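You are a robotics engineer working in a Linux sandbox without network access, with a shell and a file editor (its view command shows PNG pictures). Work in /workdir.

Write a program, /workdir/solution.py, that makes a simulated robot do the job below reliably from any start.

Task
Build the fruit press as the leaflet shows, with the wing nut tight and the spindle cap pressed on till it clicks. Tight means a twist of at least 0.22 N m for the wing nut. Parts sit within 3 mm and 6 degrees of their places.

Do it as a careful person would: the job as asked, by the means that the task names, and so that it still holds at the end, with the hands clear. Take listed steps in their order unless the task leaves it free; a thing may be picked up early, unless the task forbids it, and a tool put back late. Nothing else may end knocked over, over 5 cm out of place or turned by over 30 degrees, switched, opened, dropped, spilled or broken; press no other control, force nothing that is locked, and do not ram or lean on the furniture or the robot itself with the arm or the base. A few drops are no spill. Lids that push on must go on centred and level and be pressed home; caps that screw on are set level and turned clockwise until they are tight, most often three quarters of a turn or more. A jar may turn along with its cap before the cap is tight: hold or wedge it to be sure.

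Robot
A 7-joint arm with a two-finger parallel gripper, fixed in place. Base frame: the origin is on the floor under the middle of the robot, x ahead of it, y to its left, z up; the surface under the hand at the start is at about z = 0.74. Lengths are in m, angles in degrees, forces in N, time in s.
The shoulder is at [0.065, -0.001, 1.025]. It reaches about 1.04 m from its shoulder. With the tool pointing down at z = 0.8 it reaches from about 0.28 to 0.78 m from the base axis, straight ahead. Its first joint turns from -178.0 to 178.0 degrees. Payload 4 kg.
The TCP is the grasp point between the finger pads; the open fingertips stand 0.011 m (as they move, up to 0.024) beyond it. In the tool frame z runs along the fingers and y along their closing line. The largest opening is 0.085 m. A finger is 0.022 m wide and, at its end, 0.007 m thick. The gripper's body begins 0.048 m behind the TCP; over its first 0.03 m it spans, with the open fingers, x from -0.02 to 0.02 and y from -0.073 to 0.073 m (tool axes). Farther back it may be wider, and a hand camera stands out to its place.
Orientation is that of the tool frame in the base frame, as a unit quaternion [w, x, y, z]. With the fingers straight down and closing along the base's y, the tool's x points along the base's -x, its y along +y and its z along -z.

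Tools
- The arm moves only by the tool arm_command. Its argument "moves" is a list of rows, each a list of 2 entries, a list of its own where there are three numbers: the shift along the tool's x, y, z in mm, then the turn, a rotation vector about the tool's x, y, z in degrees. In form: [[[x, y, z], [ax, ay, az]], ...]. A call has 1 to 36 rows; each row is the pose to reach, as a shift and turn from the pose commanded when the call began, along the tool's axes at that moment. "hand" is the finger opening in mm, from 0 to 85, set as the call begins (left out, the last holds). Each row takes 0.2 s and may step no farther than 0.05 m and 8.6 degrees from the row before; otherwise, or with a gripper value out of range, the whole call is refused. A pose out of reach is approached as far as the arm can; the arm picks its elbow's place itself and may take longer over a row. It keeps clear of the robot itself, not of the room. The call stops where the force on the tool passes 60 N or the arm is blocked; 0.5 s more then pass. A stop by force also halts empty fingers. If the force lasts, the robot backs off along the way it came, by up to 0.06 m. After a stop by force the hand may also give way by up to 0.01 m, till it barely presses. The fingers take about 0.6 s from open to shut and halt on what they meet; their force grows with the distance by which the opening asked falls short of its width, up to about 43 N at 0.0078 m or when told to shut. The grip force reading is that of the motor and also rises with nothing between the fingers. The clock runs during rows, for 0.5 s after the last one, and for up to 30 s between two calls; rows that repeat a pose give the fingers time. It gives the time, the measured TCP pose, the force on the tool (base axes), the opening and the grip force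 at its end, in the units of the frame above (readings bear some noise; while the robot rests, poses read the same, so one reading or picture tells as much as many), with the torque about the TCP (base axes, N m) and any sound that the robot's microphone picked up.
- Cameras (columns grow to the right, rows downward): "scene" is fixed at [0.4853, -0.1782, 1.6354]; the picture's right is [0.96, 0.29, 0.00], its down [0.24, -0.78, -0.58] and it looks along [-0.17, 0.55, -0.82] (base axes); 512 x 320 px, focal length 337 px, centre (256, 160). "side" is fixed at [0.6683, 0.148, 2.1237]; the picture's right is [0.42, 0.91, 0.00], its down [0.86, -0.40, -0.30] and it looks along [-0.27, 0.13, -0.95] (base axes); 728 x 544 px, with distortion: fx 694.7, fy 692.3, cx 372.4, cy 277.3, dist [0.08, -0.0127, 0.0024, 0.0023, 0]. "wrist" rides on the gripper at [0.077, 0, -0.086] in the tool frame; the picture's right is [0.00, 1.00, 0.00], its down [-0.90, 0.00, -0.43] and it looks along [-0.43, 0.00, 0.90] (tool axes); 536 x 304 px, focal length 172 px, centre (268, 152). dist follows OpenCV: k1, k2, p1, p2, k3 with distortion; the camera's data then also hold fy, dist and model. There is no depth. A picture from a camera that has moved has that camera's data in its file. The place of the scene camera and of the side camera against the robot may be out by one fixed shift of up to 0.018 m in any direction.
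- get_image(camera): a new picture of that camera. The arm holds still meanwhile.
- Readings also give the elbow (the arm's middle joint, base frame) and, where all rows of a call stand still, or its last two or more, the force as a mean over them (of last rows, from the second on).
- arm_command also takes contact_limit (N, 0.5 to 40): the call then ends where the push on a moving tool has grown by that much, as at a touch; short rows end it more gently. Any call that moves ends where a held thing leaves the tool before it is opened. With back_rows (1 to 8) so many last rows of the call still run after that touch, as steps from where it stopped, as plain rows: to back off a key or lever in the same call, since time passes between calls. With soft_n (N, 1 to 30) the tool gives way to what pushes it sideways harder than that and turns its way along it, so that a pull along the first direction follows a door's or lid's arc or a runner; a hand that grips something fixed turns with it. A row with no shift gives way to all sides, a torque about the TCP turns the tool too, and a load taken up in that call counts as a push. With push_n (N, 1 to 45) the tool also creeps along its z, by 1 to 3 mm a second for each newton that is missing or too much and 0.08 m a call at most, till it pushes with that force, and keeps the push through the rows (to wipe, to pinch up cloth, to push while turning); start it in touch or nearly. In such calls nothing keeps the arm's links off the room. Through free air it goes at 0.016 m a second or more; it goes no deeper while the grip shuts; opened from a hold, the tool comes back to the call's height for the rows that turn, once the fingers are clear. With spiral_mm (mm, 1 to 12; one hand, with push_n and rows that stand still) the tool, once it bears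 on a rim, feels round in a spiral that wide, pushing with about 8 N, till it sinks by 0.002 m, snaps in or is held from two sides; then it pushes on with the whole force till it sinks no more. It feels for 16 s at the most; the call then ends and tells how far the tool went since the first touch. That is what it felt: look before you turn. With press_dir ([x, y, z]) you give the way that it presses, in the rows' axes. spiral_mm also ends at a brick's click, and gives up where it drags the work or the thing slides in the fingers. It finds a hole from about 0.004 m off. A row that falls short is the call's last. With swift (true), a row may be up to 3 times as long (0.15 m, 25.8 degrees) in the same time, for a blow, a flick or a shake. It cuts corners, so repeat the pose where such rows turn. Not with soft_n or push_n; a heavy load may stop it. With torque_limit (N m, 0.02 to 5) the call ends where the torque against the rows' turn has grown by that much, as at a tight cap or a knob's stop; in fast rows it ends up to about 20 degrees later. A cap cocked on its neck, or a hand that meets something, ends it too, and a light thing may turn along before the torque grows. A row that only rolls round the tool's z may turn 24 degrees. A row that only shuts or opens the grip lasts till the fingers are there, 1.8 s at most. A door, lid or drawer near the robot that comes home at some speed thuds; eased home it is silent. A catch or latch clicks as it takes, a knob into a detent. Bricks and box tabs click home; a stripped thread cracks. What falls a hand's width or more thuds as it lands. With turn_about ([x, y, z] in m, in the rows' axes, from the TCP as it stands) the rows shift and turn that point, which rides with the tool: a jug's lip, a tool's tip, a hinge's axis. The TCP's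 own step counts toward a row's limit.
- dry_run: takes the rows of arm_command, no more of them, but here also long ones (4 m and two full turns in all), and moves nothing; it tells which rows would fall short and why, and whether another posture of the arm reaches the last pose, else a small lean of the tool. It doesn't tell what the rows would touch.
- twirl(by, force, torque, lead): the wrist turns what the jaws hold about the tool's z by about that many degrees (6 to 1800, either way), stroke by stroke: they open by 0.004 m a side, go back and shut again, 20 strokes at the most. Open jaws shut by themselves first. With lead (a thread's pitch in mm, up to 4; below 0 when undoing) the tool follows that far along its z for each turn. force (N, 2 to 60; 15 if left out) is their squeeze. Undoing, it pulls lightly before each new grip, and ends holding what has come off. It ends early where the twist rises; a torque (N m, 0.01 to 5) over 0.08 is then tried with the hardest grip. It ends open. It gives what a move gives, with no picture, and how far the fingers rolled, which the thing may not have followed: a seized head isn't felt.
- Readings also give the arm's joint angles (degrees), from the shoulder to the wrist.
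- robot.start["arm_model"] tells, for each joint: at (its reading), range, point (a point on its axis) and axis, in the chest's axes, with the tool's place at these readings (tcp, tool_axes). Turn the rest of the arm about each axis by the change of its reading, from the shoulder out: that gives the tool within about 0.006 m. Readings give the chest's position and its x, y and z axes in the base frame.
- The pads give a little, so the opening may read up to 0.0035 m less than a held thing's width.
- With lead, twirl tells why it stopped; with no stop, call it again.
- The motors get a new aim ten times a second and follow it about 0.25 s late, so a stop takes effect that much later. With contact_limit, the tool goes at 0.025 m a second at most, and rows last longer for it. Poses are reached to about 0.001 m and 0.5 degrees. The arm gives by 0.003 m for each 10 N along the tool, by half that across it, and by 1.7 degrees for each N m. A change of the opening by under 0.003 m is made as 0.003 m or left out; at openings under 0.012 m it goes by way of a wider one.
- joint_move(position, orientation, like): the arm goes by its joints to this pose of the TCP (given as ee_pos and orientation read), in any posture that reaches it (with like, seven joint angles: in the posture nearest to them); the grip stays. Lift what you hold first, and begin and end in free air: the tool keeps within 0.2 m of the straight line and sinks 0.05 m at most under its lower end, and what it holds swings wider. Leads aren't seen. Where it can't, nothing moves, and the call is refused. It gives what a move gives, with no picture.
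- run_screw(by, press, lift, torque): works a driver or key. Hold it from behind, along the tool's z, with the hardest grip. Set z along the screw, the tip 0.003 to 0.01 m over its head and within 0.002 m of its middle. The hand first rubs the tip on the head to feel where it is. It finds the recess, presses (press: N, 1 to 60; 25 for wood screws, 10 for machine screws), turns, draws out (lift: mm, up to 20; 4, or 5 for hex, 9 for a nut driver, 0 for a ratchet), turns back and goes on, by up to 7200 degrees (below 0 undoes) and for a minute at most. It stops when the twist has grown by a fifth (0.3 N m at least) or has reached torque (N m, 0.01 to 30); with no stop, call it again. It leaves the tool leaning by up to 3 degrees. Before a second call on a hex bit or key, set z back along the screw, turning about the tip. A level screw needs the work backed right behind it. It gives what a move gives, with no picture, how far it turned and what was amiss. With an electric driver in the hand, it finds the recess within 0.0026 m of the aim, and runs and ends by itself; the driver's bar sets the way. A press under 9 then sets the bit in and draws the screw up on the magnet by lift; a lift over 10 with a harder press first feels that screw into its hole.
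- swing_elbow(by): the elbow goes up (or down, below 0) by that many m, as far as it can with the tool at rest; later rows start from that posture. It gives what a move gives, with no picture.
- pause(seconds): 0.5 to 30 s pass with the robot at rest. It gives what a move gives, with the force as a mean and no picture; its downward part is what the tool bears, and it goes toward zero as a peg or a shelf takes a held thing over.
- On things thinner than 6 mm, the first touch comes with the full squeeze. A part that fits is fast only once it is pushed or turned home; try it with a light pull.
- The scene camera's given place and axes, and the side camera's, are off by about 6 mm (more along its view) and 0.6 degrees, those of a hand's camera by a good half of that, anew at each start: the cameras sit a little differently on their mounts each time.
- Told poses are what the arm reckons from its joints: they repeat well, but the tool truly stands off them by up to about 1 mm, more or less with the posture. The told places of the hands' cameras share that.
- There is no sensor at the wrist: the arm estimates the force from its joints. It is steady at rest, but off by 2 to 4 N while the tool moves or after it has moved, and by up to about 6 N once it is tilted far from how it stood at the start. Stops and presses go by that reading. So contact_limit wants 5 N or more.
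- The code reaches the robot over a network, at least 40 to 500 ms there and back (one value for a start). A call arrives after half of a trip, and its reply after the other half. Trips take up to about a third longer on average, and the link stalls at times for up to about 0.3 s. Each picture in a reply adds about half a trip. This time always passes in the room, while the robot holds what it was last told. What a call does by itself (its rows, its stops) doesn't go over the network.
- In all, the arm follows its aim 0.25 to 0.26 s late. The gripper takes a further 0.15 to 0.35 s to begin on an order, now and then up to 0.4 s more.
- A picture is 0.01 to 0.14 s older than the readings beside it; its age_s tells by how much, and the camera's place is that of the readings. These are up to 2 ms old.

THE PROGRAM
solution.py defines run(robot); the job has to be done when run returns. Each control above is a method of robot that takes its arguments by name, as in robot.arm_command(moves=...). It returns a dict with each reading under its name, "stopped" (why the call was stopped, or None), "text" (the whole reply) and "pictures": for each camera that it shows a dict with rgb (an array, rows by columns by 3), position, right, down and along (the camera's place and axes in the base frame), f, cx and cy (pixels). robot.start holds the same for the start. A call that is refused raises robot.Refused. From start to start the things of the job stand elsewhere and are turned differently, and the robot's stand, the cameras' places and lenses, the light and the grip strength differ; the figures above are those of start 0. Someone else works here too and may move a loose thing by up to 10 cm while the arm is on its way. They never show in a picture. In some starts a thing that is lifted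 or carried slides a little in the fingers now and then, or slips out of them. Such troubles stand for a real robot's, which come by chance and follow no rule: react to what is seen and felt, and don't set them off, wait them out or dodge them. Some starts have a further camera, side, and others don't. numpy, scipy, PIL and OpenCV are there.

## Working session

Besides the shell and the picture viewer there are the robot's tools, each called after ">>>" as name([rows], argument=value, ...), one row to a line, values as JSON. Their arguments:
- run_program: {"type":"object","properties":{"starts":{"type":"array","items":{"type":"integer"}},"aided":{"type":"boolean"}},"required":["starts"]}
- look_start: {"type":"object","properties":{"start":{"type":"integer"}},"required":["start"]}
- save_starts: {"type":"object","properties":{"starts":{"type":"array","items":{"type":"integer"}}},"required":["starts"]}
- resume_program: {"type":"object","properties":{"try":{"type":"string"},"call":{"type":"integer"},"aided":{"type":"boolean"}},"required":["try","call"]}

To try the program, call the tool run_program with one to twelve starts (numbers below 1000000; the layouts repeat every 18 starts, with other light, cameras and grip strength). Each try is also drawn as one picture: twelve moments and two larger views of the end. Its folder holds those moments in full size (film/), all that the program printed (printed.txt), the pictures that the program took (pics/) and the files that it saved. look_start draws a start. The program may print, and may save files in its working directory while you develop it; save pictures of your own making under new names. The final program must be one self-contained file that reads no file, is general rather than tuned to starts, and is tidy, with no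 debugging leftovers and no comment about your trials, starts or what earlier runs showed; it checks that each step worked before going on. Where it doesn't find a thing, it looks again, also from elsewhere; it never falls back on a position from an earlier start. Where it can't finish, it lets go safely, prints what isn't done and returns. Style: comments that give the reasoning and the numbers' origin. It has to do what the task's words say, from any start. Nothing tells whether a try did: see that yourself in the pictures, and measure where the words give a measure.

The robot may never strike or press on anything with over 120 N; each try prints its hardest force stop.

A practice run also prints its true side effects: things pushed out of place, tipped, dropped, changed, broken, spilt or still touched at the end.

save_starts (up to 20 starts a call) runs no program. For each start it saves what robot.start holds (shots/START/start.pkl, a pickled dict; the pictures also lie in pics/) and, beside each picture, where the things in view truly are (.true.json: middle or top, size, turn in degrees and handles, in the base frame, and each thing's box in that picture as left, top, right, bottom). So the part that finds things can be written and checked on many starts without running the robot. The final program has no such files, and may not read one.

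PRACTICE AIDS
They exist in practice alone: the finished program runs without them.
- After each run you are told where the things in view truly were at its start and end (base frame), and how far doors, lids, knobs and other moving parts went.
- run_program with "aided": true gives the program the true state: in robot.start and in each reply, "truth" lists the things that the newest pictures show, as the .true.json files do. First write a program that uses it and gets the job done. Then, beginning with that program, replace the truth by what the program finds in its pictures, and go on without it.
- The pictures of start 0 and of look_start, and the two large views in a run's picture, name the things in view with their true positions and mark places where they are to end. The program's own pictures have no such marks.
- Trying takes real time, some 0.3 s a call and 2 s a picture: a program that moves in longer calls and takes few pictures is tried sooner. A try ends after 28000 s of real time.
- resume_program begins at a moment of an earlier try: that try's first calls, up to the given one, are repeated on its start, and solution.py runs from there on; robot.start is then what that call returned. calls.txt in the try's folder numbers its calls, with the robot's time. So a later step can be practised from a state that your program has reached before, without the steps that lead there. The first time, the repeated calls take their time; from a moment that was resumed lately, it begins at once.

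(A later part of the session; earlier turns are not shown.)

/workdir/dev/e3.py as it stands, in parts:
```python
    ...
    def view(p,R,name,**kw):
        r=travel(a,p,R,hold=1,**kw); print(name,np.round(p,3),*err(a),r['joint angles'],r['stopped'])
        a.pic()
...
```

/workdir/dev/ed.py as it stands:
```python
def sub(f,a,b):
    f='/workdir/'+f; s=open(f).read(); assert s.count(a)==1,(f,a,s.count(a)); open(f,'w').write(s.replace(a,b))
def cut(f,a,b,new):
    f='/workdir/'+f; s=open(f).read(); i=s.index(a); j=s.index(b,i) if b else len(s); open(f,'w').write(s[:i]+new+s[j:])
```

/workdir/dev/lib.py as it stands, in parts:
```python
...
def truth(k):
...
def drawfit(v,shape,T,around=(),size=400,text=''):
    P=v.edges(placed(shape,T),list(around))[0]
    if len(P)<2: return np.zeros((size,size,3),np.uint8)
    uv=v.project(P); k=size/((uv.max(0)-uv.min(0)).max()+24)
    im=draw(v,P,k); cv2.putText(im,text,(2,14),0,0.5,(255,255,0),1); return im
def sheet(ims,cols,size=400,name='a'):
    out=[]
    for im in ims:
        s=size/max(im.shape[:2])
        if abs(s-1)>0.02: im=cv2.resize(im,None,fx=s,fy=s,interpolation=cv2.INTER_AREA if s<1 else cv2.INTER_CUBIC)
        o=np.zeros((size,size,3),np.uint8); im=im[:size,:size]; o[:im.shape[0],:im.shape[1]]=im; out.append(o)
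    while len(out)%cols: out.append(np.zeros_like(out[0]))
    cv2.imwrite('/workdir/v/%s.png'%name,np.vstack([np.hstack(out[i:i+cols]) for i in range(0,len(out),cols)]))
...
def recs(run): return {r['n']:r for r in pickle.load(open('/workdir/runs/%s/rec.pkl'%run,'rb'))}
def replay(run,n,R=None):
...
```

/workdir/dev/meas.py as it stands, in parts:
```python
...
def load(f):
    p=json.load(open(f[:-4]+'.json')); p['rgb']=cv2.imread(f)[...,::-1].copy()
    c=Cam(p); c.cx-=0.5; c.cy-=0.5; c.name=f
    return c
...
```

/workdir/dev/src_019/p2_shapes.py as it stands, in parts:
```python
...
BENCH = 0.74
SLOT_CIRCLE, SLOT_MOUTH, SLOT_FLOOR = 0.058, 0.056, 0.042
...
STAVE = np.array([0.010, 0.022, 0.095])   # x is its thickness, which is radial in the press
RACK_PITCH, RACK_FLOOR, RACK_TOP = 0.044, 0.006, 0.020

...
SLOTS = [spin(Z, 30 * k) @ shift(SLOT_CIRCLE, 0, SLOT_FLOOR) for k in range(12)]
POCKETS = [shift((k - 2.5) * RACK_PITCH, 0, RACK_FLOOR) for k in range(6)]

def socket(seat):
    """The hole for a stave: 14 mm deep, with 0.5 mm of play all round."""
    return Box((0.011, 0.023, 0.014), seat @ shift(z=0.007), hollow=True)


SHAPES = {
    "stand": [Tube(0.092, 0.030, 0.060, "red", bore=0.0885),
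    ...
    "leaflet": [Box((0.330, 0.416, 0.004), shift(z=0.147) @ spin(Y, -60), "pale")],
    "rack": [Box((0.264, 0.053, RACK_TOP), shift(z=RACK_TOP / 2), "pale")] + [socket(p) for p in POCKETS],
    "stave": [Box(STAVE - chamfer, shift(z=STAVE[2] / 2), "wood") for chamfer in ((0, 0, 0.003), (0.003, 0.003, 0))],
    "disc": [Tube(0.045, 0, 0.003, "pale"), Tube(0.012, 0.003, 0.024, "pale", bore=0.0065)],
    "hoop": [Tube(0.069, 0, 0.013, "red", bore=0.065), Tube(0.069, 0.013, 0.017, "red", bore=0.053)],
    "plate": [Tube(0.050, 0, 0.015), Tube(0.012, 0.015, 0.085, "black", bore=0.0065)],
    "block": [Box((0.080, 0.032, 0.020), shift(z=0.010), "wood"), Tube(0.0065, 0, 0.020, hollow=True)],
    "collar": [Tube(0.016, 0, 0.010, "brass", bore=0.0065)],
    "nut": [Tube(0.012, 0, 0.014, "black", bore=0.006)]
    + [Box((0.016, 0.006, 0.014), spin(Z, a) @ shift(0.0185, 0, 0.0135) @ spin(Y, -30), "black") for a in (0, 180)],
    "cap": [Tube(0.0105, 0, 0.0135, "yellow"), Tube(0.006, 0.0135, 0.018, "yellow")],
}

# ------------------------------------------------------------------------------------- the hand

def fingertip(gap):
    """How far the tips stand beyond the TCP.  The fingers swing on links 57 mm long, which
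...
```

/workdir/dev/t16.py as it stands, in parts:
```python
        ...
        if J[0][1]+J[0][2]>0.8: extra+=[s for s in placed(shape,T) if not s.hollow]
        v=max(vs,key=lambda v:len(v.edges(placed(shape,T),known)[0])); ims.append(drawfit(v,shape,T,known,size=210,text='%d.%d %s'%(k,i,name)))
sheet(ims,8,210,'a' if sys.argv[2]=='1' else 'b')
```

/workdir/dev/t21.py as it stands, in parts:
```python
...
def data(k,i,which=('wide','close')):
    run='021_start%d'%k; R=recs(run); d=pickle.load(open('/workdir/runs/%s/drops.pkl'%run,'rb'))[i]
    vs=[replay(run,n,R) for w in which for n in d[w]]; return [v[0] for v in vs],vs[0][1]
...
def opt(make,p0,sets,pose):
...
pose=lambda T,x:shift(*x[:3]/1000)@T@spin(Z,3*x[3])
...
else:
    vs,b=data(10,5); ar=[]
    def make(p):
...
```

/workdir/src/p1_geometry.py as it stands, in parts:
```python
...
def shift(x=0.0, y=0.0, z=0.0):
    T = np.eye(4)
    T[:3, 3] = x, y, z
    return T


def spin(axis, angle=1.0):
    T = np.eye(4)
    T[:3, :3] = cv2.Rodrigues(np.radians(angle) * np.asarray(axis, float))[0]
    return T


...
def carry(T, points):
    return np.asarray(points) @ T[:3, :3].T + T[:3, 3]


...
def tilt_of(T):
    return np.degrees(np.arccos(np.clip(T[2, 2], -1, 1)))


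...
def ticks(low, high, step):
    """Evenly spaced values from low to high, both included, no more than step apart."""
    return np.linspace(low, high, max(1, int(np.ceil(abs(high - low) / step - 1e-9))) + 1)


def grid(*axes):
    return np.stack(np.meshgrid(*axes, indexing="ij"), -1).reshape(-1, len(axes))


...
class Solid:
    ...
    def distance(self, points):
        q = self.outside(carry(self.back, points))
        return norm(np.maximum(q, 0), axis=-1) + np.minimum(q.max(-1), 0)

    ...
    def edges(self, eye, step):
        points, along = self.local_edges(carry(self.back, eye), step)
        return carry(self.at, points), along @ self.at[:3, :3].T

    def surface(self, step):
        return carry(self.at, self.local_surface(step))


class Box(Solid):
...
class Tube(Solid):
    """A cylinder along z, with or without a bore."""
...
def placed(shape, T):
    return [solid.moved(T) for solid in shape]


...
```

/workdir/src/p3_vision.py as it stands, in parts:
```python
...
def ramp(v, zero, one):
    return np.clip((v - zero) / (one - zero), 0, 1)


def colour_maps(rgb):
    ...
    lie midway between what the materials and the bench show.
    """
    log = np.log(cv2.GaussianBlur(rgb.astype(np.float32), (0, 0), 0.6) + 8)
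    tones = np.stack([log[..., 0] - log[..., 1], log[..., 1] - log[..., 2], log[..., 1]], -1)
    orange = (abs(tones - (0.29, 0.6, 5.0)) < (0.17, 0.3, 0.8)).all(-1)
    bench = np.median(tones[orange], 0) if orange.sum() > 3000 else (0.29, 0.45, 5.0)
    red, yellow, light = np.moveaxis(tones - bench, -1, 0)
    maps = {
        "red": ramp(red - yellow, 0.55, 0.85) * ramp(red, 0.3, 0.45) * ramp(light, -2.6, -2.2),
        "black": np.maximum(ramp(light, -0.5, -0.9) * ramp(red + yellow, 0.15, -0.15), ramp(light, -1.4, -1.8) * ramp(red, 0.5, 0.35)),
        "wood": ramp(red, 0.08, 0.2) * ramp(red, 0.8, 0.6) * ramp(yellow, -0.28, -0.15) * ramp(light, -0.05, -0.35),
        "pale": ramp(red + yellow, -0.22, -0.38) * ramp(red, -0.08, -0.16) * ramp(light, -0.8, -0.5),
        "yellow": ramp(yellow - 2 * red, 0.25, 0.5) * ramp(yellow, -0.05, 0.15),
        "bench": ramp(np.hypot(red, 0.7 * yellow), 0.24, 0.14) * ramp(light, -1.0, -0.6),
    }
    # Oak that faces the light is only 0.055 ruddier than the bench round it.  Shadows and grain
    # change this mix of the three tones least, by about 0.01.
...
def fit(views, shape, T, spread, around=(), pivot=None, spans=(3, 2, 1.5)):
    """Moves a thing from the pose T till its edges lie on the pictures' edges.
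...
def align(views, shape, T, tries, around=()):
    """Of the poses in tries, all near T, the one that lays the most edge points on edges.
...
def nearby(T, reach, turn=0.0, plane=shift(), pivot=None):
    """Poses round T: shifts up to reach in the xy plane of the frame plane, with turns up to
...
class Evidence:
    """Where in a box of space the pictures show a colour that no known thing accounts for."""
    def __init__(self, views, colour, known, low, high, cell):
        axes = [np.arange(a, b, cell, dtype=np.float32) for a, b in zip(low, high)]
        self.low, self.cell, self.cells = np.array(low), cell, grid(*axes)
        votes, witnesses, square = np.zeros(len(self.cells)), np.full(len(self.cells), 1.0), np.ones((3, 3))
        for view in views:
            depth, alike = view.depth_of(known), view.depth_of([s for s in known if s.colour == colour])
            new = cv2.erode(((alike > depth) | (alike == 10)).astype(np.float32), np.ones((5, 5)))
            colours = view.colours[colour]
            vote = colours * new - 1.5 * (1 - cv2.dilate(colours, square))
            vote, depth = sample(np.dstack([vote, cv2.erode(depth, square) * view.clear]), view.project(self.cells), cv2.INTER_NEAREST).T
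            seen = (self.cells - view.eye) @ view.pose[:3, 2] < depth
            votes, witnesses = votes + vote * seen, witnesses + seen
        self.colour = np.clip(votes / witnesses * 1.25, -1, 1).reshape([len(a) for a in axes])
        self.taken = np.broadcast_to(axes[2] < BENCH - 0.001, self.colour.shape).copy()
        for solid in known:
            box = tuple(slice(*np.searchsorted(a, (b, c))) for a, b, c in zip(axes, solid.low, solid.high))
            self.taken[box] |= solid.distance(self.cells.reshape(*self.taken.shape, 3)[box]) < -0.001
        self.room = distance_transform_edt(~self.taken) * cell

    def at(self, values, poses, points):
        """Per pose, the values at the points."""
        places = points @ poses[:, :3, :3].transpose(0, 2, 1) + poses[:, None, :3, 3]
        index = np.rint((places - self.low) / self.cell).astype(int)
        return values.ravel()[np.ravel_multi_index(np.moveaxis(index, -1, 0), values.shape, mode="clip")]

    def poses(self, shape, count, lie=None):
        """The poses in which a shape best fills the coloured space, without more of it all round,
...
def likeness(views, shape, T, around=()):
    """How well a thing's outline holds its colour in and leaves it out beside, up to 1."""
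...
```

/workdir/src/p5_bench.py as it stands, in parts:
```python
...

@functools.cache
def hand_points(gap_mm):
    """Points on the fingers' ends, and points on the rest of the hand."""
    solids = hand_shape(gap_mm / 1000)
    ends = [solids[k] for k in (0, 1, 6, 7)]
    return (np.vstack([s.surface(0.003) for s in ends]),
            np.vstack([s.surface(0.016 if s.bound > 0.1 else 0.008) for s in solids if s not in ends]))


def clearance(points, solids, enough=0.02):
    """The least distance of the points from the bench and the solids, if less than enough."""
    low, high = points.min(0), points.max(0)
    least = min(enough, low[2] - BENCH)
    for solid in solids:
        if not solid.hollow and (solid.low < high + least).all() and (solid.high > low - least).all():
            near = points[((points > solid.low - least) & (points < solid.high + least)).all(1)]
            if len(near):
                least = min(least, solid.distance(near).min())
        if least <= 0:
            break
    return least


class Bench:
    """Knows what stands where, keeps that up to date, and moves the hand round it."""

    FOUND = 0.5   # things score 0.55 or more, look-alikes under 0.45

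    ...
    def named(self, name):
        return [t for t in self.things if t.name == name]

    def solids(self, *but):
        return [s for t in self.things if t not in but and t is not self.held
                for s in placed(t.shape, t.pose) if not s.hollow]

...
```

View /workdir/v/a.png

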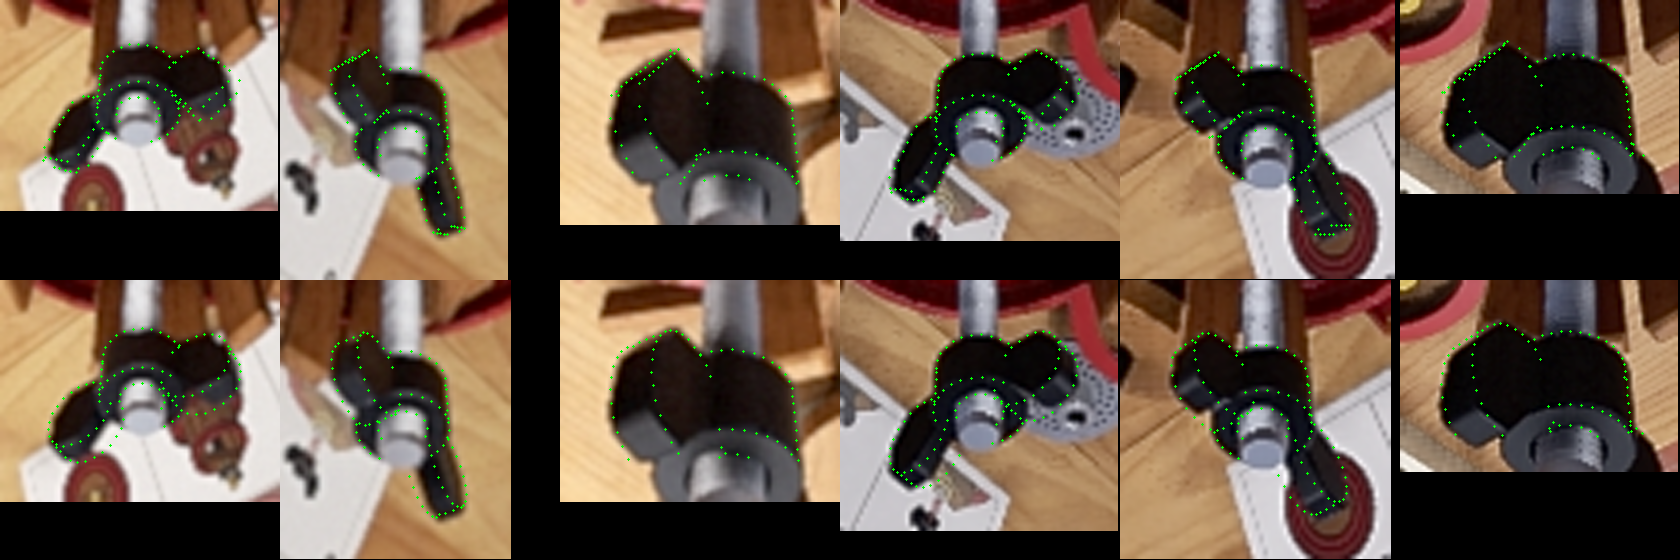

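View /workdir/v/b.png

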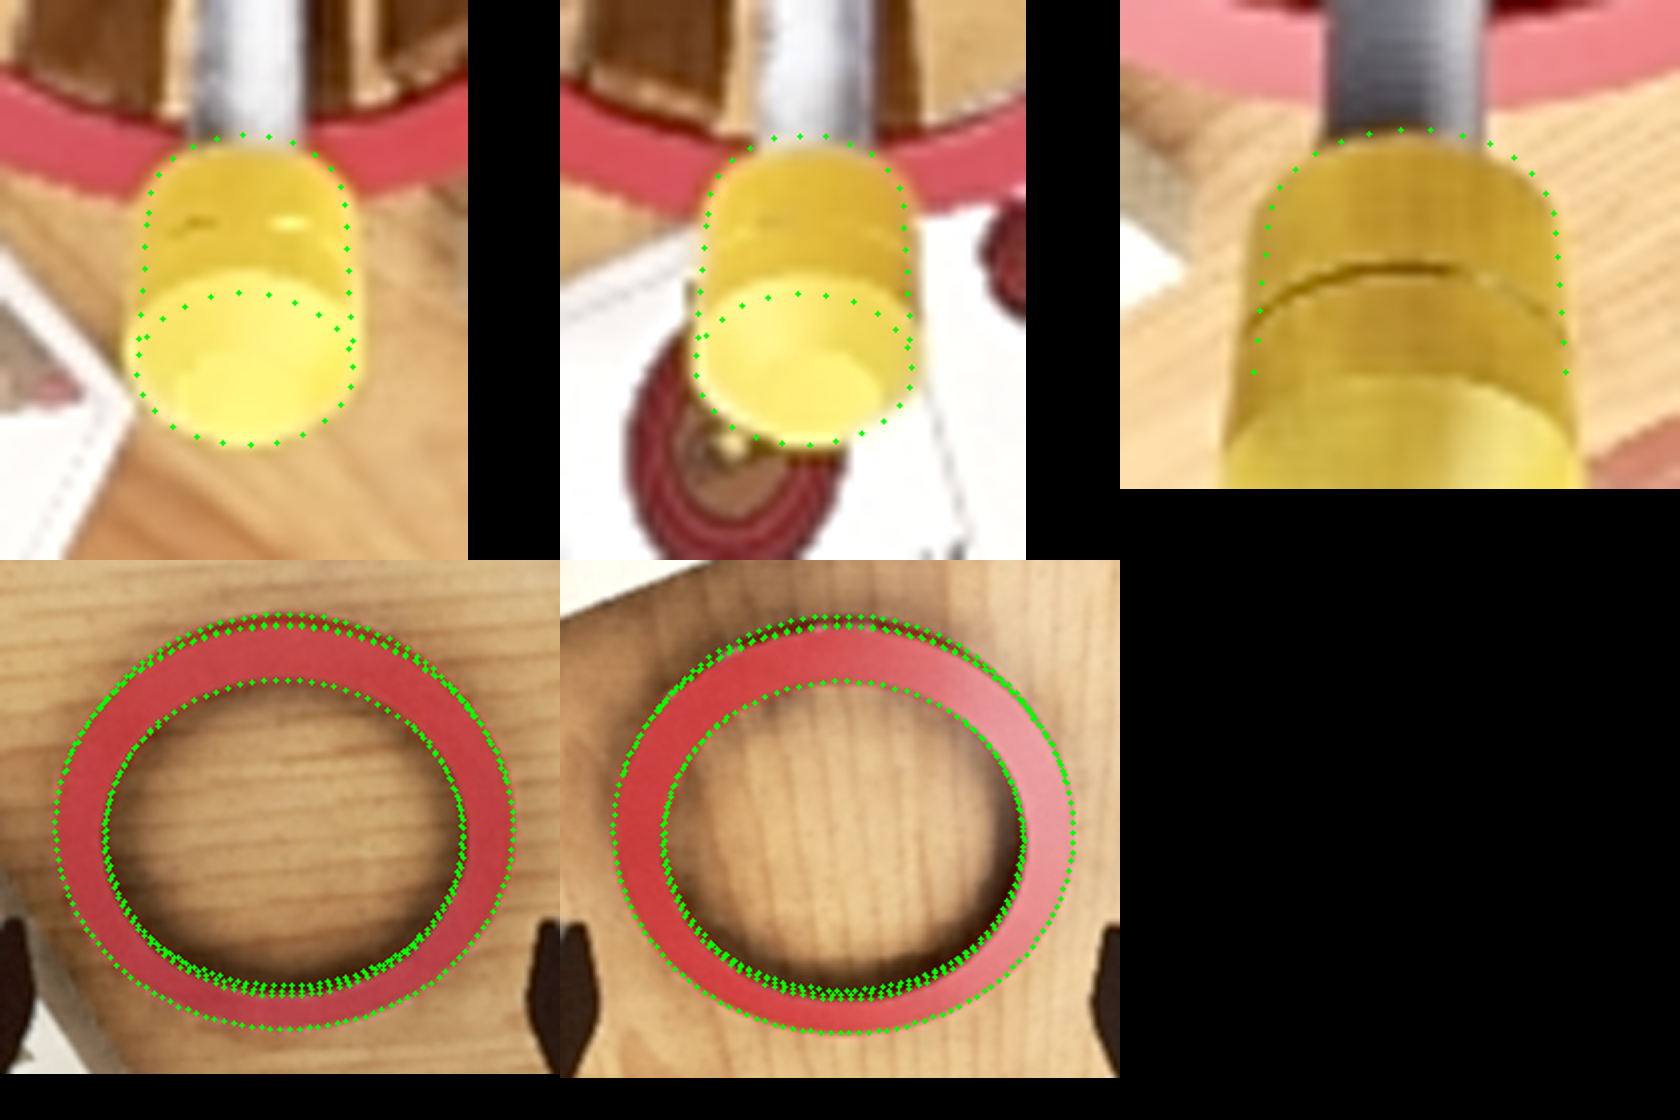

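```bash
cd /workdir/dev; cat > p.py <<'EOF'
from ed import *
f='src/p2_shapes.py'
sub(f,'0.044, 0.006, 0.020','0.044, 0.006, 0.022')
cut(f,'''    "hoop": [''','''    "plate"''','''    "hoop": [Tube(0.0688, 0, 0.016, "red", bore=0.065), Tube(0.0683, 0.013, 0.0165, "red", bore=0.0537)],
''')
cut(f,'''    "nut": [''','''    "cap"''','''    "nut": [Tube(0.012, 0, 0.016, "black", bore=0.0063)]
    + [Box((0.021, 0.007, 0.015), spin(Z, a) @ shift(0.020, 0, 0.014) @ spin(Y, -58), "black") for a in (0, 180)],
''')
sub(f,'''def socket(seat):
    """The hole for a stave: 14 mm deep, with 0.5 mm of play all round."""
    return Box((0.011, 0.023, 0.014), seat @ shift(z=0.007), hollow=True)''','''def socket(seat, depth=SLOT_MOUTH - SLOT_FLOOR):
    """The hole for a stave, with 0.5 mm of play all round."""
    return Box((0.011, 0.023, depth), seat @ shift(z=depth / 2), hollow=True)''')
sub(f,'[socket(p) for p in POCKETS]','[socket(p, RACK_TOP - RACK_FLOOR) for p in POCKETS]')
sub('src/p3_vision.py','ramp(red - yellow, 0.55, 0.85) * ramp(red, 0.3, 0.45)','ramp(red - yellow, 0.5, 0.75) * ramp(red, -0.05, 0.1)')
f='dev/t21.py'
cut(f,"    vs,b=data(10,5)",None,'''    vs,b=data(10,5); ar=[]; vs2,b2=data(3,8)
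    def make(p):
        p=p/1000; return [Tube(0.0105,0,p[0],"yellow"),Tube(p[1],p[2]-0.001,p[2],"yellow")]
    like=likeness; likeness=lambda *a:0
    ims+=opt(make,np.array([16,6,20.5]),[(vs,shift(-0.0015,0,0)@b.stand.pose@shift(z=0.2065),ar),(vs2,b2.stand.pose@shift(z=0.2065),ar)],pose)
    sets=[]
    for k,i,p in ((6,2,0),(3,1,0),(1,3,0)):
        vs,b=data(k,i,('close',)); r=min(b.named('rack'),key=lambda t:norm(t.pose[:3,3]-vs[0].eye)); sets.append((vs,r.pose,b.solids(r)))
    def make(p):
        p=p/1000; return [Box((p[0],p[1],p[2]),shift(z=p[2]/2),"pale")]+[Box((p[3],p[4],0.01),q@shift(z=p[2]-0.011),hollow=True) for q in POCKETS]
    ims+=opt(make,np.array([264,53,22,11,23.]),sets,lambda T,x:shift(*x[:2]/1000)@T@spin(Z,x[3]/3))
    sheet(ims,6,280,'b')
''')
EOF
python3 p.py; python3 t21.py cap
```

```text
[15.5  6.  20. ] [ 0.25  0.5   0.25 -0.5  -0.25  0.25  0.    0.5 ] -0.5737545619675609
[264.25  52.75  21.75  10.25  22.5 ] [ 0.    0.25  0.   -0.25  0.25  0.    0.    0.   -0.75 -0.5   0.   -0.5 ] -0.6838317998122023
```

View /workdir/v/b.png

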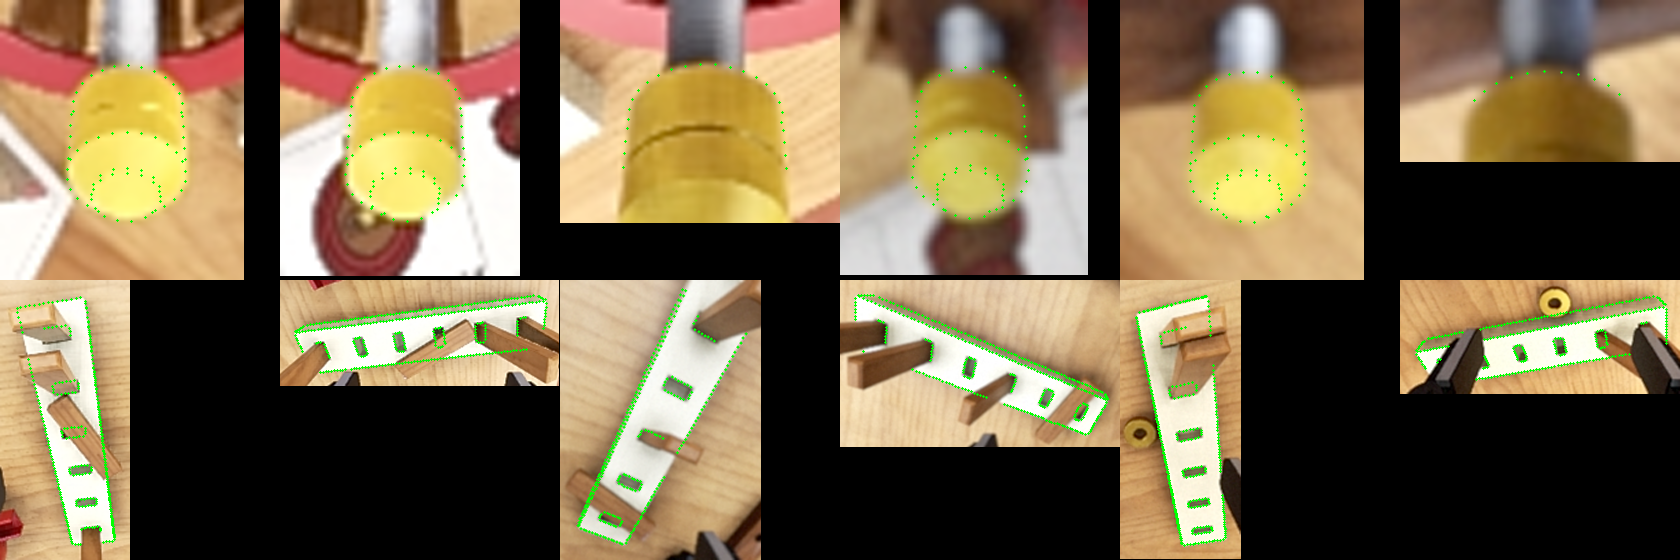

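```bash
cd /workdir/dev; cat > p.py <<'EOF'
from ed import *
f='src/p2_shapes.py'
cut(f,'''    "cap": [''','''}
''','''    "cap": [Tube(0.0105, 0, 0.0155, "yellow"), Tube(0.006, 0.019, 0.020, "yellow"), mouth(0.0055, spin(X, 180))],
''')
sub(f,'Tube(0.0065, 0, 0.020, hollow=True)]','mouth(0.0065, shift(z=0.020)), mouth(0.0065, spin(X, 180))]')
sub(f,'''SHAPES = {''','''def mouth(radius, at):
    """Where a bore opens, toward at's z."""
    return Tube(radius, -0.005, 0, hollow=True, at=at)


SHAPES = {''')
sub(f,'''

# ------------------------------------------------------------------------------------- the hand''','''

@functools.cache
def skin_of(name, step=0.002):
    """Points all over a thing."""
    return np.vstack([s.surface(step) for s in SHAPES[name] if not s.hollow])


def middle_of(name):
    return (skin_of(name).min(0) + skin_of(name).max(0)) / 2


def lying(name, turn):
    """The pose of a thing turned like that, on a surface, with its middle over the origin."""
    x, y, _ = carry(turn, middle_of(name))
    return shift(-x, -y, -carry(turn, skin_of(name))[:, 2].min()) @ turn


# The ways in which each part rests squarely on the bench.
UPRIGHT, ON_SIDE, ON_FACE, UPSIDE_DOWN = shift(), spin(X, 90), spin(Y, 90), spin(X, 180)
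LIES = {name: [lying(name, turn) for turn in turns] for name, turns in {
    "stave": (ON_FACE, ON_SIDE), "disc": (UPRIGHT, UPSIDE_DOWN), "hoop": (UPRIGHT, UPSIDE_DOWN), "plate": (UPRIGHT,),
    "block": (UPRIGHT, ON_SIDE), "collar": (UPRIGHT, ON_SIDE), "nut": (UPRIGHT, ON_SIDE, UPSIDE_DOWN),
    "cap": (UPRIGHT, ON_SIDE, UPSIDE_DOWN)}.items()}


# ------------------------------------------------------------------------------------- the hand''')
EOF
python3 p.py; cat > t22.py <<'EOF'
from lib import *
SEAT={'disc':0.042,'hoop':0.124,'plate':0.066,'block':0.151,'collar':0.171,'nut':0.191,'cap':0.2065}
def cen(name,T): return carry(T,middle_of(name))
def cands(b,vs,name,known,p,reach,cell):
    shape=SHAPES[name]; col=[s.colour for s in shape if s.colour][0]
    E=Evidence(vs,col,known,(p[0]-reach,p[1]-reach,BENCH-.006),(p[0]+reach,p[1]+reach,.98),cell)
    C=[('F',T,(0.003,)*3+(8,8,8),shift(*cen(name,T))) for T in E.poses(shape,12)]
    for L in LIES[name]:
        for T in E.poses(shape,3,L):
            T=align(vs,shape,T,nearby(T,0.005,8,pivot=cen(name,T)),known); C.append(('L',T,(0.003,0.003,0,0,0,8),shift(*cen(name,T))))
    if name=='stave':
        S=[r.pose@q for r in b.named('rack') for q in POCKETS]+[b.stand.pose@q for q in SLOTS]
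        for T in S:
            if clearance(carry(T,[[0,0,0.03]]),known)>0 and norm((T[:3,3]-p)[:2])<reach:
                piv=T@shift(z=0.007)
                T=align(vs,shape,T,np.array([piv@spin(a)@inv(piv)@T for a in grid(ticks(-6,6,1.5),ticks(-9,9,1.5),[0])]),known)
                C.append(('S',T,(0.0007,0.0007,0,3,3,1),piv))
    else:
        T=b.stand.pose@shift(z=SEAT[name]); T=align(vs,shape,T,np.array([T@spin(Z,a) for a in range(0,180,3)]),known) 
        C.append(('S',T,(0.001,0.001,0.001,1,1,5),T))
    out=[]; rng=np.random.default_rng(0); sp=rng.uniform(skin_of(name).min(0),skin_of(name).max(0),(5000,3)); ins=sp[np.min([s.distance(sp) for s in shape if s.colour],0)<-0.001][:200]
    for kind,T,spread,piv in C:
        T,share=fit(vs,shape,T,spread,known,pivot=piv,spans=(3,3,2,1.5))
        P=carry(T,skin_of(name,0.004)); room=min([P[:,2].min()-BENCH]+[s.distance(P).min() for s in known if (s.low<P.max(0)+.02).all() and (s.high>P.min(0)-.02).all()])
        out.append((kind,T,share,likeness(vs,shape,T,known),E.at(E.colour,T[None],ins).mean(),room))
    return out
def total(c): return (c[2]+c[3]+c[4])/3-(0.3*ramp(abs(c[5]),0.0015,0.008) if c[0]!='S' else 0)+0.03*(c[0]!='F')
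ims=[]
for k in map(int,sys.argv[3:]):
    run='021_start%d'%k; R=recs(run); extra=[]; mids=[]
    for i,d in enumerate(pickle.load(open('/workdir/runs/%s/drops.pkl'%run,'rb'))):
        t0=time.time(); name=d['name']; shape=SHAPES[name]
        vs=[replay(run,n,R) for n in d[sys.argv[1]]]; b=vs[0][1]; vs=[v[0] for v in vs]
        known=b.solids()+extra; p=d['hint'][:3,3]
        tr=[x for v in vs for x in (v.truth['things'] if isinstance(v.truth,dict) else v.truth or []) if x['name'].split()[-1]==name]
        if sys.argv[1]=='wide': J=cands(b,vs,name,known,p,0.24,0.004)
        else:
            if not d['truth']: continue
            J=cands(b,vs,name,known,np.array(d['truth']['centre']),0.09,0.002)
        J.sort(key=lambda c:-total(c)); T=J[0][1]; c=cen(name,T)
        other=[x for x in J if norm(cen(name,x[1])-c)>0.02][:1]
        x=min(tr,key=lambda x:norm(c-x['centre'])) if tr else None
        f=lambda c:'%s %.2f (%.2f %.2f %.2f %4.1f)'%(c[0],total(c),*c[2:5],c[5]*1e3)
        print(k,i,name.ljust(6),'%.0fs'%(time.time()-t0),f(J[0]),'| next',*[f(o) for o in other],np.round(c,3),round(tilt_of(T)),(np.round(1e3*(c-x['centre'])).astype(int).tolist(),x['tilt']) if x else '')
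        if total(J[0])>0.45: extra+=[s for s in placed(shape,T) if not s.hollow]
        v=max(vs,key=lambda v:len(v.edges(placed(shape,T),known)[0])); ims.append(drawfit(v,shape,T,known,size=210,text='%d.%d %s'%(k,i,name)))
sheet(ims,8,210,sys.argv[2])
EOF
(python3 t22.py wide a 1 3 4 12 > /tmp/a.txt 2>&1 & python3 t22.py wide b 6 9 10 > /tmp/b.txt 2>&1; wait); cat /tmp/a.txt /tmp/b.txt
```

```text
1 0 stave  7s S 0.68 (0.69 0.60 0.67 -7.5) | next F 0.57 (0.42 0.53 0.76 -0.6) [0.409 0.455 0.83 ] 0 ([0, 0, 1], 0)
1 1 stave  6s L 0.43 (0.32 0.20 0.74 -1.9) | next L 0.43 (0.32 0.19 0.70 -1.7) [0.023 0.83  0.745] 90 ([-184, 152, -48], 0)
1 2 stave  8s F 0.65 (0.50 0.57 0.89 -1.0) | next L 0.45 (0.33 0.35 0.59  0.0) [0.36  0.54  0.801] 100 ([-1, 0, 1], 79)
1 3 collar 5s L 0.82 (0.91 0.72 0.73  0.0) | next F 0.49 (0.25 0.25 0.98  0.9) [0.176 0.58  0.745] 0 ([0, 0, 0], 0)
1 4 nut    6s F 0.61 (0.64 0.62 0.57 -0.3) | next S 0.03 (0.00 0.00 0.00  1.3) [0.361 0.262 0.752] 95 
1 5 cap    5s L 0.85 (0.60 0.91 0.94  0.0) | next S 0.12 (0.27 0.00 0.00 -3.5) [0.671 0.309 0.75 ] 0 
3 0 disc   6s L 0.96 (0.89 0.91 0.98  0.0) | next F 0.44 (0.34 0.57 0.88 -5.0) [0.302 0.44  0.752] 0 ([0, 0, 0], 0)
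3 1 stave  6s F 0.67 (0.45 0.63 0.92 -0.6) | next L 0.29 (0.15 0.01 0.61  0.0) [0.641 0.262 0.776] 84 ([1, 1, 9], 90)
3 2 stave  6s L 0.83 (0.61 0.83 0.96  0.0) | next S -0.12 (0.21 0.05 -0.71 -10.7) [0.427 0.287 0.745] 90 ([0, 0, 0], 90)
3 3 hoop   4s F 0.31 (0.47 0.43 0.11 -2.0) | next F 0.24 (0.47 0.23 0.08 -2.0) [0.572 0.794 0.979] 97 ([134, 286, 126], 48)
3 4 plate  4s F 0.65 (0.74 0.84 0.82 -4.8) | next S -0.01 (0.24 0.09 -0.44 -4.6) [0.564 0.28  0.799] 24 ([1, 0, 0], 24)
3 5 block  5s F 0.40 (0.23 0.33 0.64  0.7) | next L 0.38 (0.52 0.42 0.20 -2.2) [0.57  0.322 0.782] 15 ([151, -201, -135], 7)
3 6 collar 4s L 0.76 (0.73 0.75 0.70  0.0) | next F 0.50 (0.29 0.23 0.98  1.2) [0.35  0.25  0.745] 0 ([0, -1, 0], 0)
3 7 nut    6s L 0.66 (0.63 0.64 0.62  0.0) | next S -0.12 (0.21 0.05 -0.70  1.1) [0.603 0.374 0.753] 0 
3 8 cap    5s S 0.80 (0.76 0.82 0.73 -4.6) | next [0.419 0.524 0.956] 0 
4 0 disc   6s L 0.97 (0.92 0.96 0.93  0.0) | next F 0.56 (0.54 0.62 0.87 -4.1) [0.392 0.652 0.752] 0 ([0, -1, 0], 0)
4 1 stave  8s S 0.49 (0.81 0.42 0.15 -10.9) | next F 0.47 (0.55 0.27 0.58 -0.5) [0.544 0.284 0.793] 4 ([0, 0, -1], 4)
4 2 stave  6s L 0.66 (0.72 0.63 0.52  0.0) | next F 0.47 (0.41 0.32 0.67  0.3) [0.481 0.136 0.745] 90 ([-5, -85, -48], 9)
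4 3 stave  6s S 0.52 (0.82 0.44 0.20 -10.8) | next L 0.38 (0.49 -0.01 0.56  0.0) [0.163 0.592 0.793] 9 ([0, 0, 0], 9)
4 4 stave  6s S 0.54 (0.82 0.46 0.25 -10.5) | next F 0.48 (0.43 0.36 0.64 -1.5) [0.601 0.346 0.793] 0 ([0, 0, 0], 0)
4 5 hoop   9s F 0.85 (0.78 0.84 0.94  0.8) | next S -0.12 (0.37 -0.12 -0.70 -2.1) [0.335 0.566 0.751] 1 ([-1, 0, 1], 1)
4 6 plate  6s F 0.78 (0.80 0.86 0.96 -3.4) | next L 0.08 (0.33 0.29 0.03 -5.1) [0.582 0.38  0.823] 26 ([0, 0, 1], 27)
4 7 block  5s L 0.87 (0.91 0.83 0.79  0.0) | next S -0.06 (0.39 -0.14 -0.52 -4.2) [0.579 0.14  0.75 ] 0 ([0, 0, 0], 0)
4 8 collar 5s L 0.89 (0.87 0.84 0.87  0.0) | next F 0.48 (0.29 0.15 0.98 -0.2) [0.32  0.556 0.745] 0 ([0, 0, 0], 0)
4 9 nut    7s F 0.73 (0.59 0.69 0.91  0.3) | next L 0.32 (0.49 0.24 0.14  0.0) [0.466 0.456 0.944] 3 
4 10 cap    5s L 0.92 (0.76 0.94 0.97  0.0) | next S -0.14 (0.36 -0.02 -0.85 -4.7) [0.345 0.31  0.75 ] 0 
12 0 stave  7s F 0.71 (0.71 0.59 0.83 -0.5) | next F 0.42 (0.34 0.30 0.64 -0.9) [0.387 0.571 0.808] 88 ([1, 0, 0], 87)
12 1 stave  7s F 0.71 (0.80 0.49 0.85 -1.6) | next L 0.25 (0.18 0.03 0.50 -1.8) [0.294 0.511 0.808] 89 ([0, 0, 0], 89)
12 2 stave  6s S 0.62 (0.67 0.51 0.59 -7.5) | next F 0.37 (0.31 0.32 0.48 -1.3) [0.318 0.509 0.829] 0 ([1, 0, 0], 0)
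12 3 stave  6s L 0.71 (0.63 0.56 0.90 -1.9) | next F 0.53 (0.34 0.35 0.91  1.0) [0.465 0.605 0.745] 90 ([0, -1, 0], 90)
12 4 stave  6s L 0.75 (0.66 0.58 0.93  0.0) | next F 0.43 (0.25 0.38 0.87 -3.0) [0.279 0.698 0.745] 90 ([0, 0, 0], 90)
12 5 collar 3s F 0.43 (0.22 0.12 0.97 -1.6) | next F 0.35 (0.23 0.13 0.91  3.0) [0.071 0.537 0.775] 43 ([-219, -30, -62], 179)
12 6 nut    5s S 0.66 (0.56 0.53 0.80  1.0) | next L 0.33 (0.67 0.22 0.01 -1.4) [0.321 0.567 0.944] 1 
12 7 cap    4s S 0.78 (0.84 0.65 0.76 -4.8) | next [0.321 0.567 0.958] 0 
6 0 stave  8s L 0.95 (0.85 0.95 0.97  0.0) | next S -0.06 (0.53 -0.01 -0.81 -7.6) [0.419 0.404 0.745] 90 ([0, -1, 0], 90)
6 1 stave  6s L 0.32 (0.24 0.01 0.63 -1.5) | next L 0.31 (0.23 0.03 0.60 -1.7) [0.015 0.834 0.745] 90 ([-171, 165, -48], 0)
6 2 stave  8s F 0.79 (0.80 0.65 0.96 -1.8) | next S 0.49 (0.44 0.41 0.52 -10.9) [0.122 0.618 0.771] 90 ([0, 0, 4], 90)
6 3 stave  7s S 0.76 (0.77 0.58 0.83 -7.5) | next L 0.15 (0.41 0.16 0.70 -10.0) [0.371 0.603 0.829] 0 ([0, -1, 0], 0)
6 4 stave  6s F 0.61 (0.53 0.50 0.80 -0.5) | next L 0.16 (0.30 0.23 0.77 -10.0) [0.339 0.59  0.838] 33 ([-1, 1, 5], 33)
6 5 stave  6s L 0.89 (0.81 0.84 0.93  0.0) | next S -0.06 (0.51 -0.03 -0.76 -7.5) [0.346 0.434 0.751] 90 ([0, -1, 0], 90)
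6 6 stave  6s S 0.49 (0.65 0.32 0.41 -11.0) | next F 0.35 (0.71 0.52 0.56 -6.9) [0.07  0.543 0.793] 7 ([4, 2, 0], 0)
6 7 stave  7s F 0.83 (0.81 0.69 0.99 -1.4) | next L 0.44 (0.47 0.25 0.51  0.0) [0.253 0.638 0.781] 139 ([1, 0, 0], 42)
6 8 collar 5s L 0.57 (0.83 0.56 0.26 -1.8) | next F 0.37 (0.18 0.37 0.63 -1.9) [0.363 0.419 0.745] 0 ([0, -1, 0], 180)
6 9 nut    6s F 0.37 (0.32 0.59 0.46 -3.5) | next L 0.32 (0.53 0.60 0.14 -4.3) [0.339 0.558 0.911] 101 
6 10 cap    5s F 0.49 (0.56 0.62 0.68  4.4) | next L 0.20 (0.46 0.26 0.18 -4.3) [0.363 0.551 0.9  ] 88 
9 0 disc   6s F 0.84 (0.93 0.77 0.82 -1.6) | next L 0.54 (1.00 0.53 0.00  0.0) [0.401 0.444 0.809] 2 ([1, 0, 0], 2)
9 1 stave  8s L 0.79 (0.84 0.56 0.89  0.0) | next L 0.37 (0.30 0.13 0.58  0.0) [0.341 0.441 0.751] 90 ([184, -92, -42], 0)
9 2 stave  6s L 0.75 (0.88 0.57 0.72  0.0) | next L 0.27 (0.43 0.06 0.22  0.0) [0.442 0.306 0.751] 90 ([-1, -1, 0], 90)
9 3 stave  8s F 0.70 (0.75 0.54 0.82 -1.3) | next F 0.39 (0.47 0.15 0.59 -1.7) [0.452 0.519 0.808] 88 ([0, -1, 0], 89)
9 4 stave  7s F 0.56 (0.45 0.28 0.94 -1.0) | next L 0.23 (0.44 0.23 0.82 -10.0) [0.464 0.424 0.82 ] 73 ([1, 2, 6], 107)
9 5 stave  7s F 0.45 (0.41 0.30 0.63  0.2) | next F 0.42 (0.34 0.25 0.66 -0.3) [0.431 0.364 0.757] 87 ([-12, 57, 6], 90)
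9 6 hoop   6s L 0.61 (0.75 0.77 0.61 -4.2) | next S -0.18 (0.22 -0.03 -0.81 -2.0) [0.106 0.615 0.748] 0 ([1, -1, 0], 0)
9 7 plate  5s F 0.77 (0.80 0.75 0.76 -0.3) | next L 0.18 (0.37 0.50 0.49 -10.8) [0.555 0.215 0.804] 0 ([0, 0, 0], 0)
9 8 collar 5s F 0.51 (0.40 0.26 0.88  0.2) | next L 0.50 (0.82 0.48 0.11  0.0) [0.595 0.282 0.779] 114 ([248, -318, 34], 0)
9 9 nut    5s S 0.71 (0.58 0.67 0.78  0.5) | next L 0.24 (0.70 -0.02 -0.01 -1.8) [0.458 0.451 0.944] 0 
9 10 cap    5s L 0.80 (0.78 0.77 0.77  0.0) | next S -0.09 (0.25 0.00 -0.61 -4.2) [0.214 0.338 0.75 ] 0 
10 0 stave  7s S 0.65 (0.73 0.54 0.58 -7.5) | next F 0.58 (0.60 0.44 0.71  1.3) [0.49  0.454 0.829] 0 ([-1, 0, 0], 0)
10 1 stave  6s S 0.71 (0.76 0.55 0.73 -10.5) | next L 0.57 (0.61 0.35 0.66  0.0) [0.568 0.35  0.793] 0 ([0, 0, 0], 0)
10 2 stave  9s L 0.87 (0.76 0.77 0.99  0.0) | next S -0.06 (0.19 0.06 -0.52 -11.0) [0.27  0.402 0.745] 90 ([0, -1, 0], 90)
10 3 plate  3s L 0.85 (0.83 0.82 0.81  0.0) | next S -0.07 (0.61 0.02 -0.92 -4.5) [0.652 0.054 0.782] 0 ([-1, -1, 0], 0)
10 4 collar 4s L 0.84 (0.90 0.78 0.74  0.0) | next F 0.50 (0.29 0.33 0.88  0.5) [0.406 0.322 0.745] 0 ([0, 0, 0], 0)
10 5 cap    5s S 0.78 (0.79 0.76 0.70 -3.7) | next L 0.35 (0.44 0.51 0.43 -4.5) [0.433 0.444 0.956] 0 
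```

```bash
cd /workdir/dev; cat > p.py <<'EOF'
from ed import *
f='src/p3_vision.py'
sub(f,"colours = view.colours[colour]\n","colours = ramp(view.colours[colour], 0.1, 0.6)\n")
f='dev/t22.py'
cut(f,"def total","ims=[]","def total(c): return np.sqrt(c[2]*max(c[3],0))*ramp(c[4],-0.2,0.4)-(0.3*ramp(abs(c[5]),0.002,0.008) if c[0]!='S' else 0)+0.03*(c[0]!='F')\n")
EOF
python3 p.py; (python3 t22.py close a 1 3 4 12 > /tmp/a.txt 2>&1 & python3 t22.py close b 6 9 10 > /tmp/b.txt 2>&1; wait); cat /tmp/a.txt /tmp/b.txt
```

```text
1 0 stave  7s S 0.67 (0.71 0.59 0.68 -7.5) | next F 0.27 (0.29 0.25 0.79 -1.1) [0.409 0.455 0.83 ] 0 ([0, 0, 1], 0)
1 2 stave  6s F 0.67 (0.74 0.61 0.94 -0.7) | next L 0.35 (0.50 0.21 0.66  0.0) [0.361 0.54  0.8  ] 101 ([0, 0, 0], 79)
1 3 collar 4s L 0.79 (0.85 0.69 0.85  0.0) | next F 0.12 (0.10 0.14 0.88 -1.7) [0.176 0.58  0.745] 0 ([0, 0, 0], 0)
3 0 disc   7s L 0.94 (0.88 0.95 0.91  0.0) | next F 0.08 (0.29 0.50 0.79 -8.5) [0.302 0.44  0.752] 0 ([0, 0, 0], 0)
3 1 stave  6s F 0.57 (0.50 0.73 0.98 -2.6) | next L 0.03 (0.08 -0.05 -0.00  0.0) [0.639 0.26  0.77 ] 91 ([-1, -1, 3], 90)
3 2 stave  5s L 0.73 (0.67 0.74 0.99  0.0) | next [0.427 0.287 0.745] 90 ([0, 0, 0], 90)
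3 3 hoop   7s F 0.17 (0.63 0.33 0.21 -4.8) | next S 0.03 (0.22 -0.19 -0.53 -1.9) [0.438 0.508 0.852] 48 ([0, 0, -1], 48)
3 4 plate  4s F 0.67 (0.72 0.88 0.97 -4.4) | next S 0.03 (0.00 -0.04 -1.00 -5.0) [0.563 0.28  0.799] 23 ([0, 0, 0], 24)
3 5 block  6s S 0.18 (0.37 0.15 0.17 -3.8) | next L 0.17 (0.24 0.10 0.37  0.0) [0.42  0.524 0.9  ] 1 ([1, 1, -17], 7)
3 6 collar 4s L 0.78 (0.77 0.73 0.84  0.0) | next S 0.03 (0.00 0.00 -0.23  1.5) [0.35  0.25  0.745] 0 ([0, -1, 0], 0)
4 0 disc   7s L 0.93 (0.87 0.94 0.80  0.0) | next F 0.14 (0.38 0.51 0.72 -9.5) [0.392 0.652 0.752] 0 ([0, -1, 0], 0)
4 1 stave  6s S 0.67 (0.82 0.50 0.44 -10.9) | next L 0.38 (0.53 0.23 0.61  0.0) [0.544 0.284 0.793] 5 ([0, 0, -1], 4)
4 3 stave  5s S 0.70 (0.82 0.54 0.53 -10.8) | next S 0.03 (0.20 -0.01 -0.79 -11.0) [0.163 0.592 0.793] 9 ([0, 0, 0], 9)
4 4 stave  5s S 0.70 (0.84 0.53 0.48 -10.6) | next F 0.20 (0.32 0.13 0.89 -0.3) [0.601 0.346 0.793] 0 ([0, 0, 0], 0)
4 5 hoop   8s F 0.78 (0.71 0.86 1.00  0.6) | next S 0.03 (0.22 -0.00 -0.53 -1.1) [0.335 0.566 0.751] 1 ([-1, 0, 1], 1)
4 6 plate  5s F 0.75 (0.78 0.83 1.00 -3.1) | next S 0.03 (0.31 0.04 -0.76 -3.9) [0.582 0.38  0.823] 26 ([0, 0, 1], 27)
4 7 block  5s L 0.92 (0.96 0.83 0.92  0.0) | next S 0.03 (0.00 0.00 -0.05 -5.0) [0.579 0.14  0.75 ] 0 ([0, 0, 0], 0)
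4 8 collar 5s L 0.84 (0.82 0.80 0.90  0.0) | next S 0.03 (0.00 0.00 0.00  1.5) [0.32  0.556 0.745] 0 ([0, 0, 0], 0)
12 0 stave  7s F 0.62 (0.74 0.53 0.93 -0.4) | next L 0.38 (0.39 0.32 0.64  0.0) [0.387 0.571 0.808] 93 ([1, 0, 0], 87)
12 1 stave  6s F 0.66 (0.79 0.55 0.95 -1.7) | next L 0.22 (0.26 0.21 0.30  0.0) [0.294 0.511 0.808] 89 ([0, 0, 0], 89)
12 2 stave  5s S 0.61 (0.73 0.46 0.71 -7.5) | next L 0.32 (0.32 0.30 0.36  0.0) [0.318 0.509 0.829] 0 ([1, 0, 0], 0)
12 3 stave  5s L 0.16 (0.27 0.12 0.25  0.0) | next L 0.10 (0.18 0.03 0.37  0.0) [0.403 0.52  0.751] 90 ([17, -52, -57], 87)
12 4 stave  6s L 0.75 (0.74 0.71 1.00  0.0) | next L 0.17 (0.36 0.05 0.55  0.0) [0.279 0.699 0.745] 90 ([0, 1, 0], 90)
12 5 collar 3s F 0.17 (0.13 0.22 0.93 -1.1) | next S 0.03 (0.32 -0.01 -1.00  0.7) [0.195 0.66  0.767] 5 ([-95, 93, -70], 179)
6 0 stave  7s L 0.91 (0.88 0.87 0.95  0.0) | next [0.419 0.404 0.745] 90 ([0, -1, 0], 90)
6 2 stave  6s F 0.54 (0.48 0.61 0.93 -1.7) | next F 0.31 (0.35 0.28 0.84 -1.6) [0.123 0.617 0.771] 91 ([1, -1, 4], 90)
6 3 stave  6s S 0.67 (0.72 0.57 0.83 -7.5) | next L 0.15 (0.22 0.07 0.38  0.0) [0.371 0.603 0.829] 0 ([0, -1, 0], 0)
6 4 stave  7s F 0.52 (0.81 0.58 0.88 -5.3) | next L 0.05 (0.39 0.01 0.43 -3.0) [0.34  0.589 0.833] 147 ([0, 0, 0], 33)
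6 5 stave  5s L 0.82 (0.88 0.71 0.96  0.0) | next S 0.03 (0.44 -0.18 -0.75 -7.4) [0.346 0.434 0.751] 90 ([0, -1, 0], 90)
6 6 stave  6s S 0.58 (0.71 0.43 0.70 -10.6) | next F 0.49 (0.51 0.47 0.73 -1.0) [0.067 0.54  0.793] 0 ([1, -1, 0], 0)
6 7 stave  8s F 0.70 (0.74 0.66 1.00 -0.2) | next L 0.43 (0.46 0.35 0.55 -1.7) [0.252 0.638 0.781] 42 ([0, 0, 0], 42)
6 8 collar 5s L 0.80 (0.88 0.68 0.80 -2.0) | next S 0.03 (0.11 -0.09 -0.94  0.6) [0.363 0.419 0.745] 0 ([0, -1, 0], 180)
9 0 disc   6s F 0.33 (0.30 0.37 0.81 -1.7) | next L 0.27 (1.00 0.51 0.00  0.0) [0.387 0.455 0.822] 49 ([-13, 11, 13], 2)
9 1 stave  6s F 0.30 (0.27 0.33 0.53 -1.6) | next F 0.07 (0.15 0.19 0.79 -3.9) [0.643 0.258 0.752] 89 ([18, -31, -41], 0)
9 2 stave  7s L 0.68 (0.85 0.49 0.94  0.0) | next L 0.33 (0.39 0.23 0.57  0.0) [0.443 0.306 0.751] 90 ([0, -1, 0], 90)
9 3 stave  7s F 0.62 (0.76 0.51 0.80 -1.5) | next L 0.34 (0.24 0.40 0.60  0.0) [0.452 0.519 0.808] 88 ([0, -1, 0], 89)
9 4 stave  6s F 0.37 (0.38 0.35 0.83 -0.3) | next S 0.12 (0.34 0.11 0.07 -7.4) [0.463 0.423 0.817] 76 ([0, 1, 3], 107)
9 5 stave  6s L 0.38 (0.75 0.16 0.40  0.0) | next F 0.20 (0.37 0.11 0.74 -0.0) [0.487 0.222 0.745] 90 ([-7, -72, -21], 90)
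9 6 hoop   5s L 0.72 (0.71 0.87 0.91 -3.8) | next S 0.03 (0.00 0.00 -0.99 -0.0) [0.106 0.615 0.748] 0 ([1, -1, 0], 0)
9 7 plate  4s F 0.76 (0.74 0.78 0.91  0.0) | next L 0.12 (0.30 0.50 0.71 -10.8) [0.555 0.215 0.805] 0 ([0, 0, 1], 0)
9 8 collar 5s L 0.76 (0.84 0.64 0.76  0.0) | next L 0.29 (0.43 0.16 0.53 -0.0) [0.347 0.6   0.745] 0 ([0, 0, 0], 0)
10 0 stave  6s S 0.68 (0.79 0.54 0.56 -7.6) | next F 0.54 (0.65 0.46 0.78 -0.3) [0.49  0.454 0.829] 0 ([-1, 0, 0], 0)
10 1 stave  5s S 0.69 (0.83 0.53 0.80 -10.5) | next L 0.26 (0.41 0.12 0.77  0.0) [0.568 0.35  0.793] 0 ([0, 0, 0], 0)
10 2 stave  5s L 0.68 (0.77 0.55 0.95  0.0) | next L 0.31 (0.28 0.27 0.79  0.0) [0.27  0.403 0.745] 90 ([0, 0, 0], 90)
10 3 plate  4s L 0.82 (0.72 0.86 0.94  0.0) | next S 0.03 (0.00 0.00 -1.00 -5.0) [0.652 0.055 0.782] 0 ([-1, 0, 0], 0)
10 4 collar 4s L 0.36 (0.88 0.31 0.18  0.0) | next F 0.14 (0.21 0.10 0.86 -0.9) [0.406 0.322 0.745] 0 ([0, 0, 0], 0)
```

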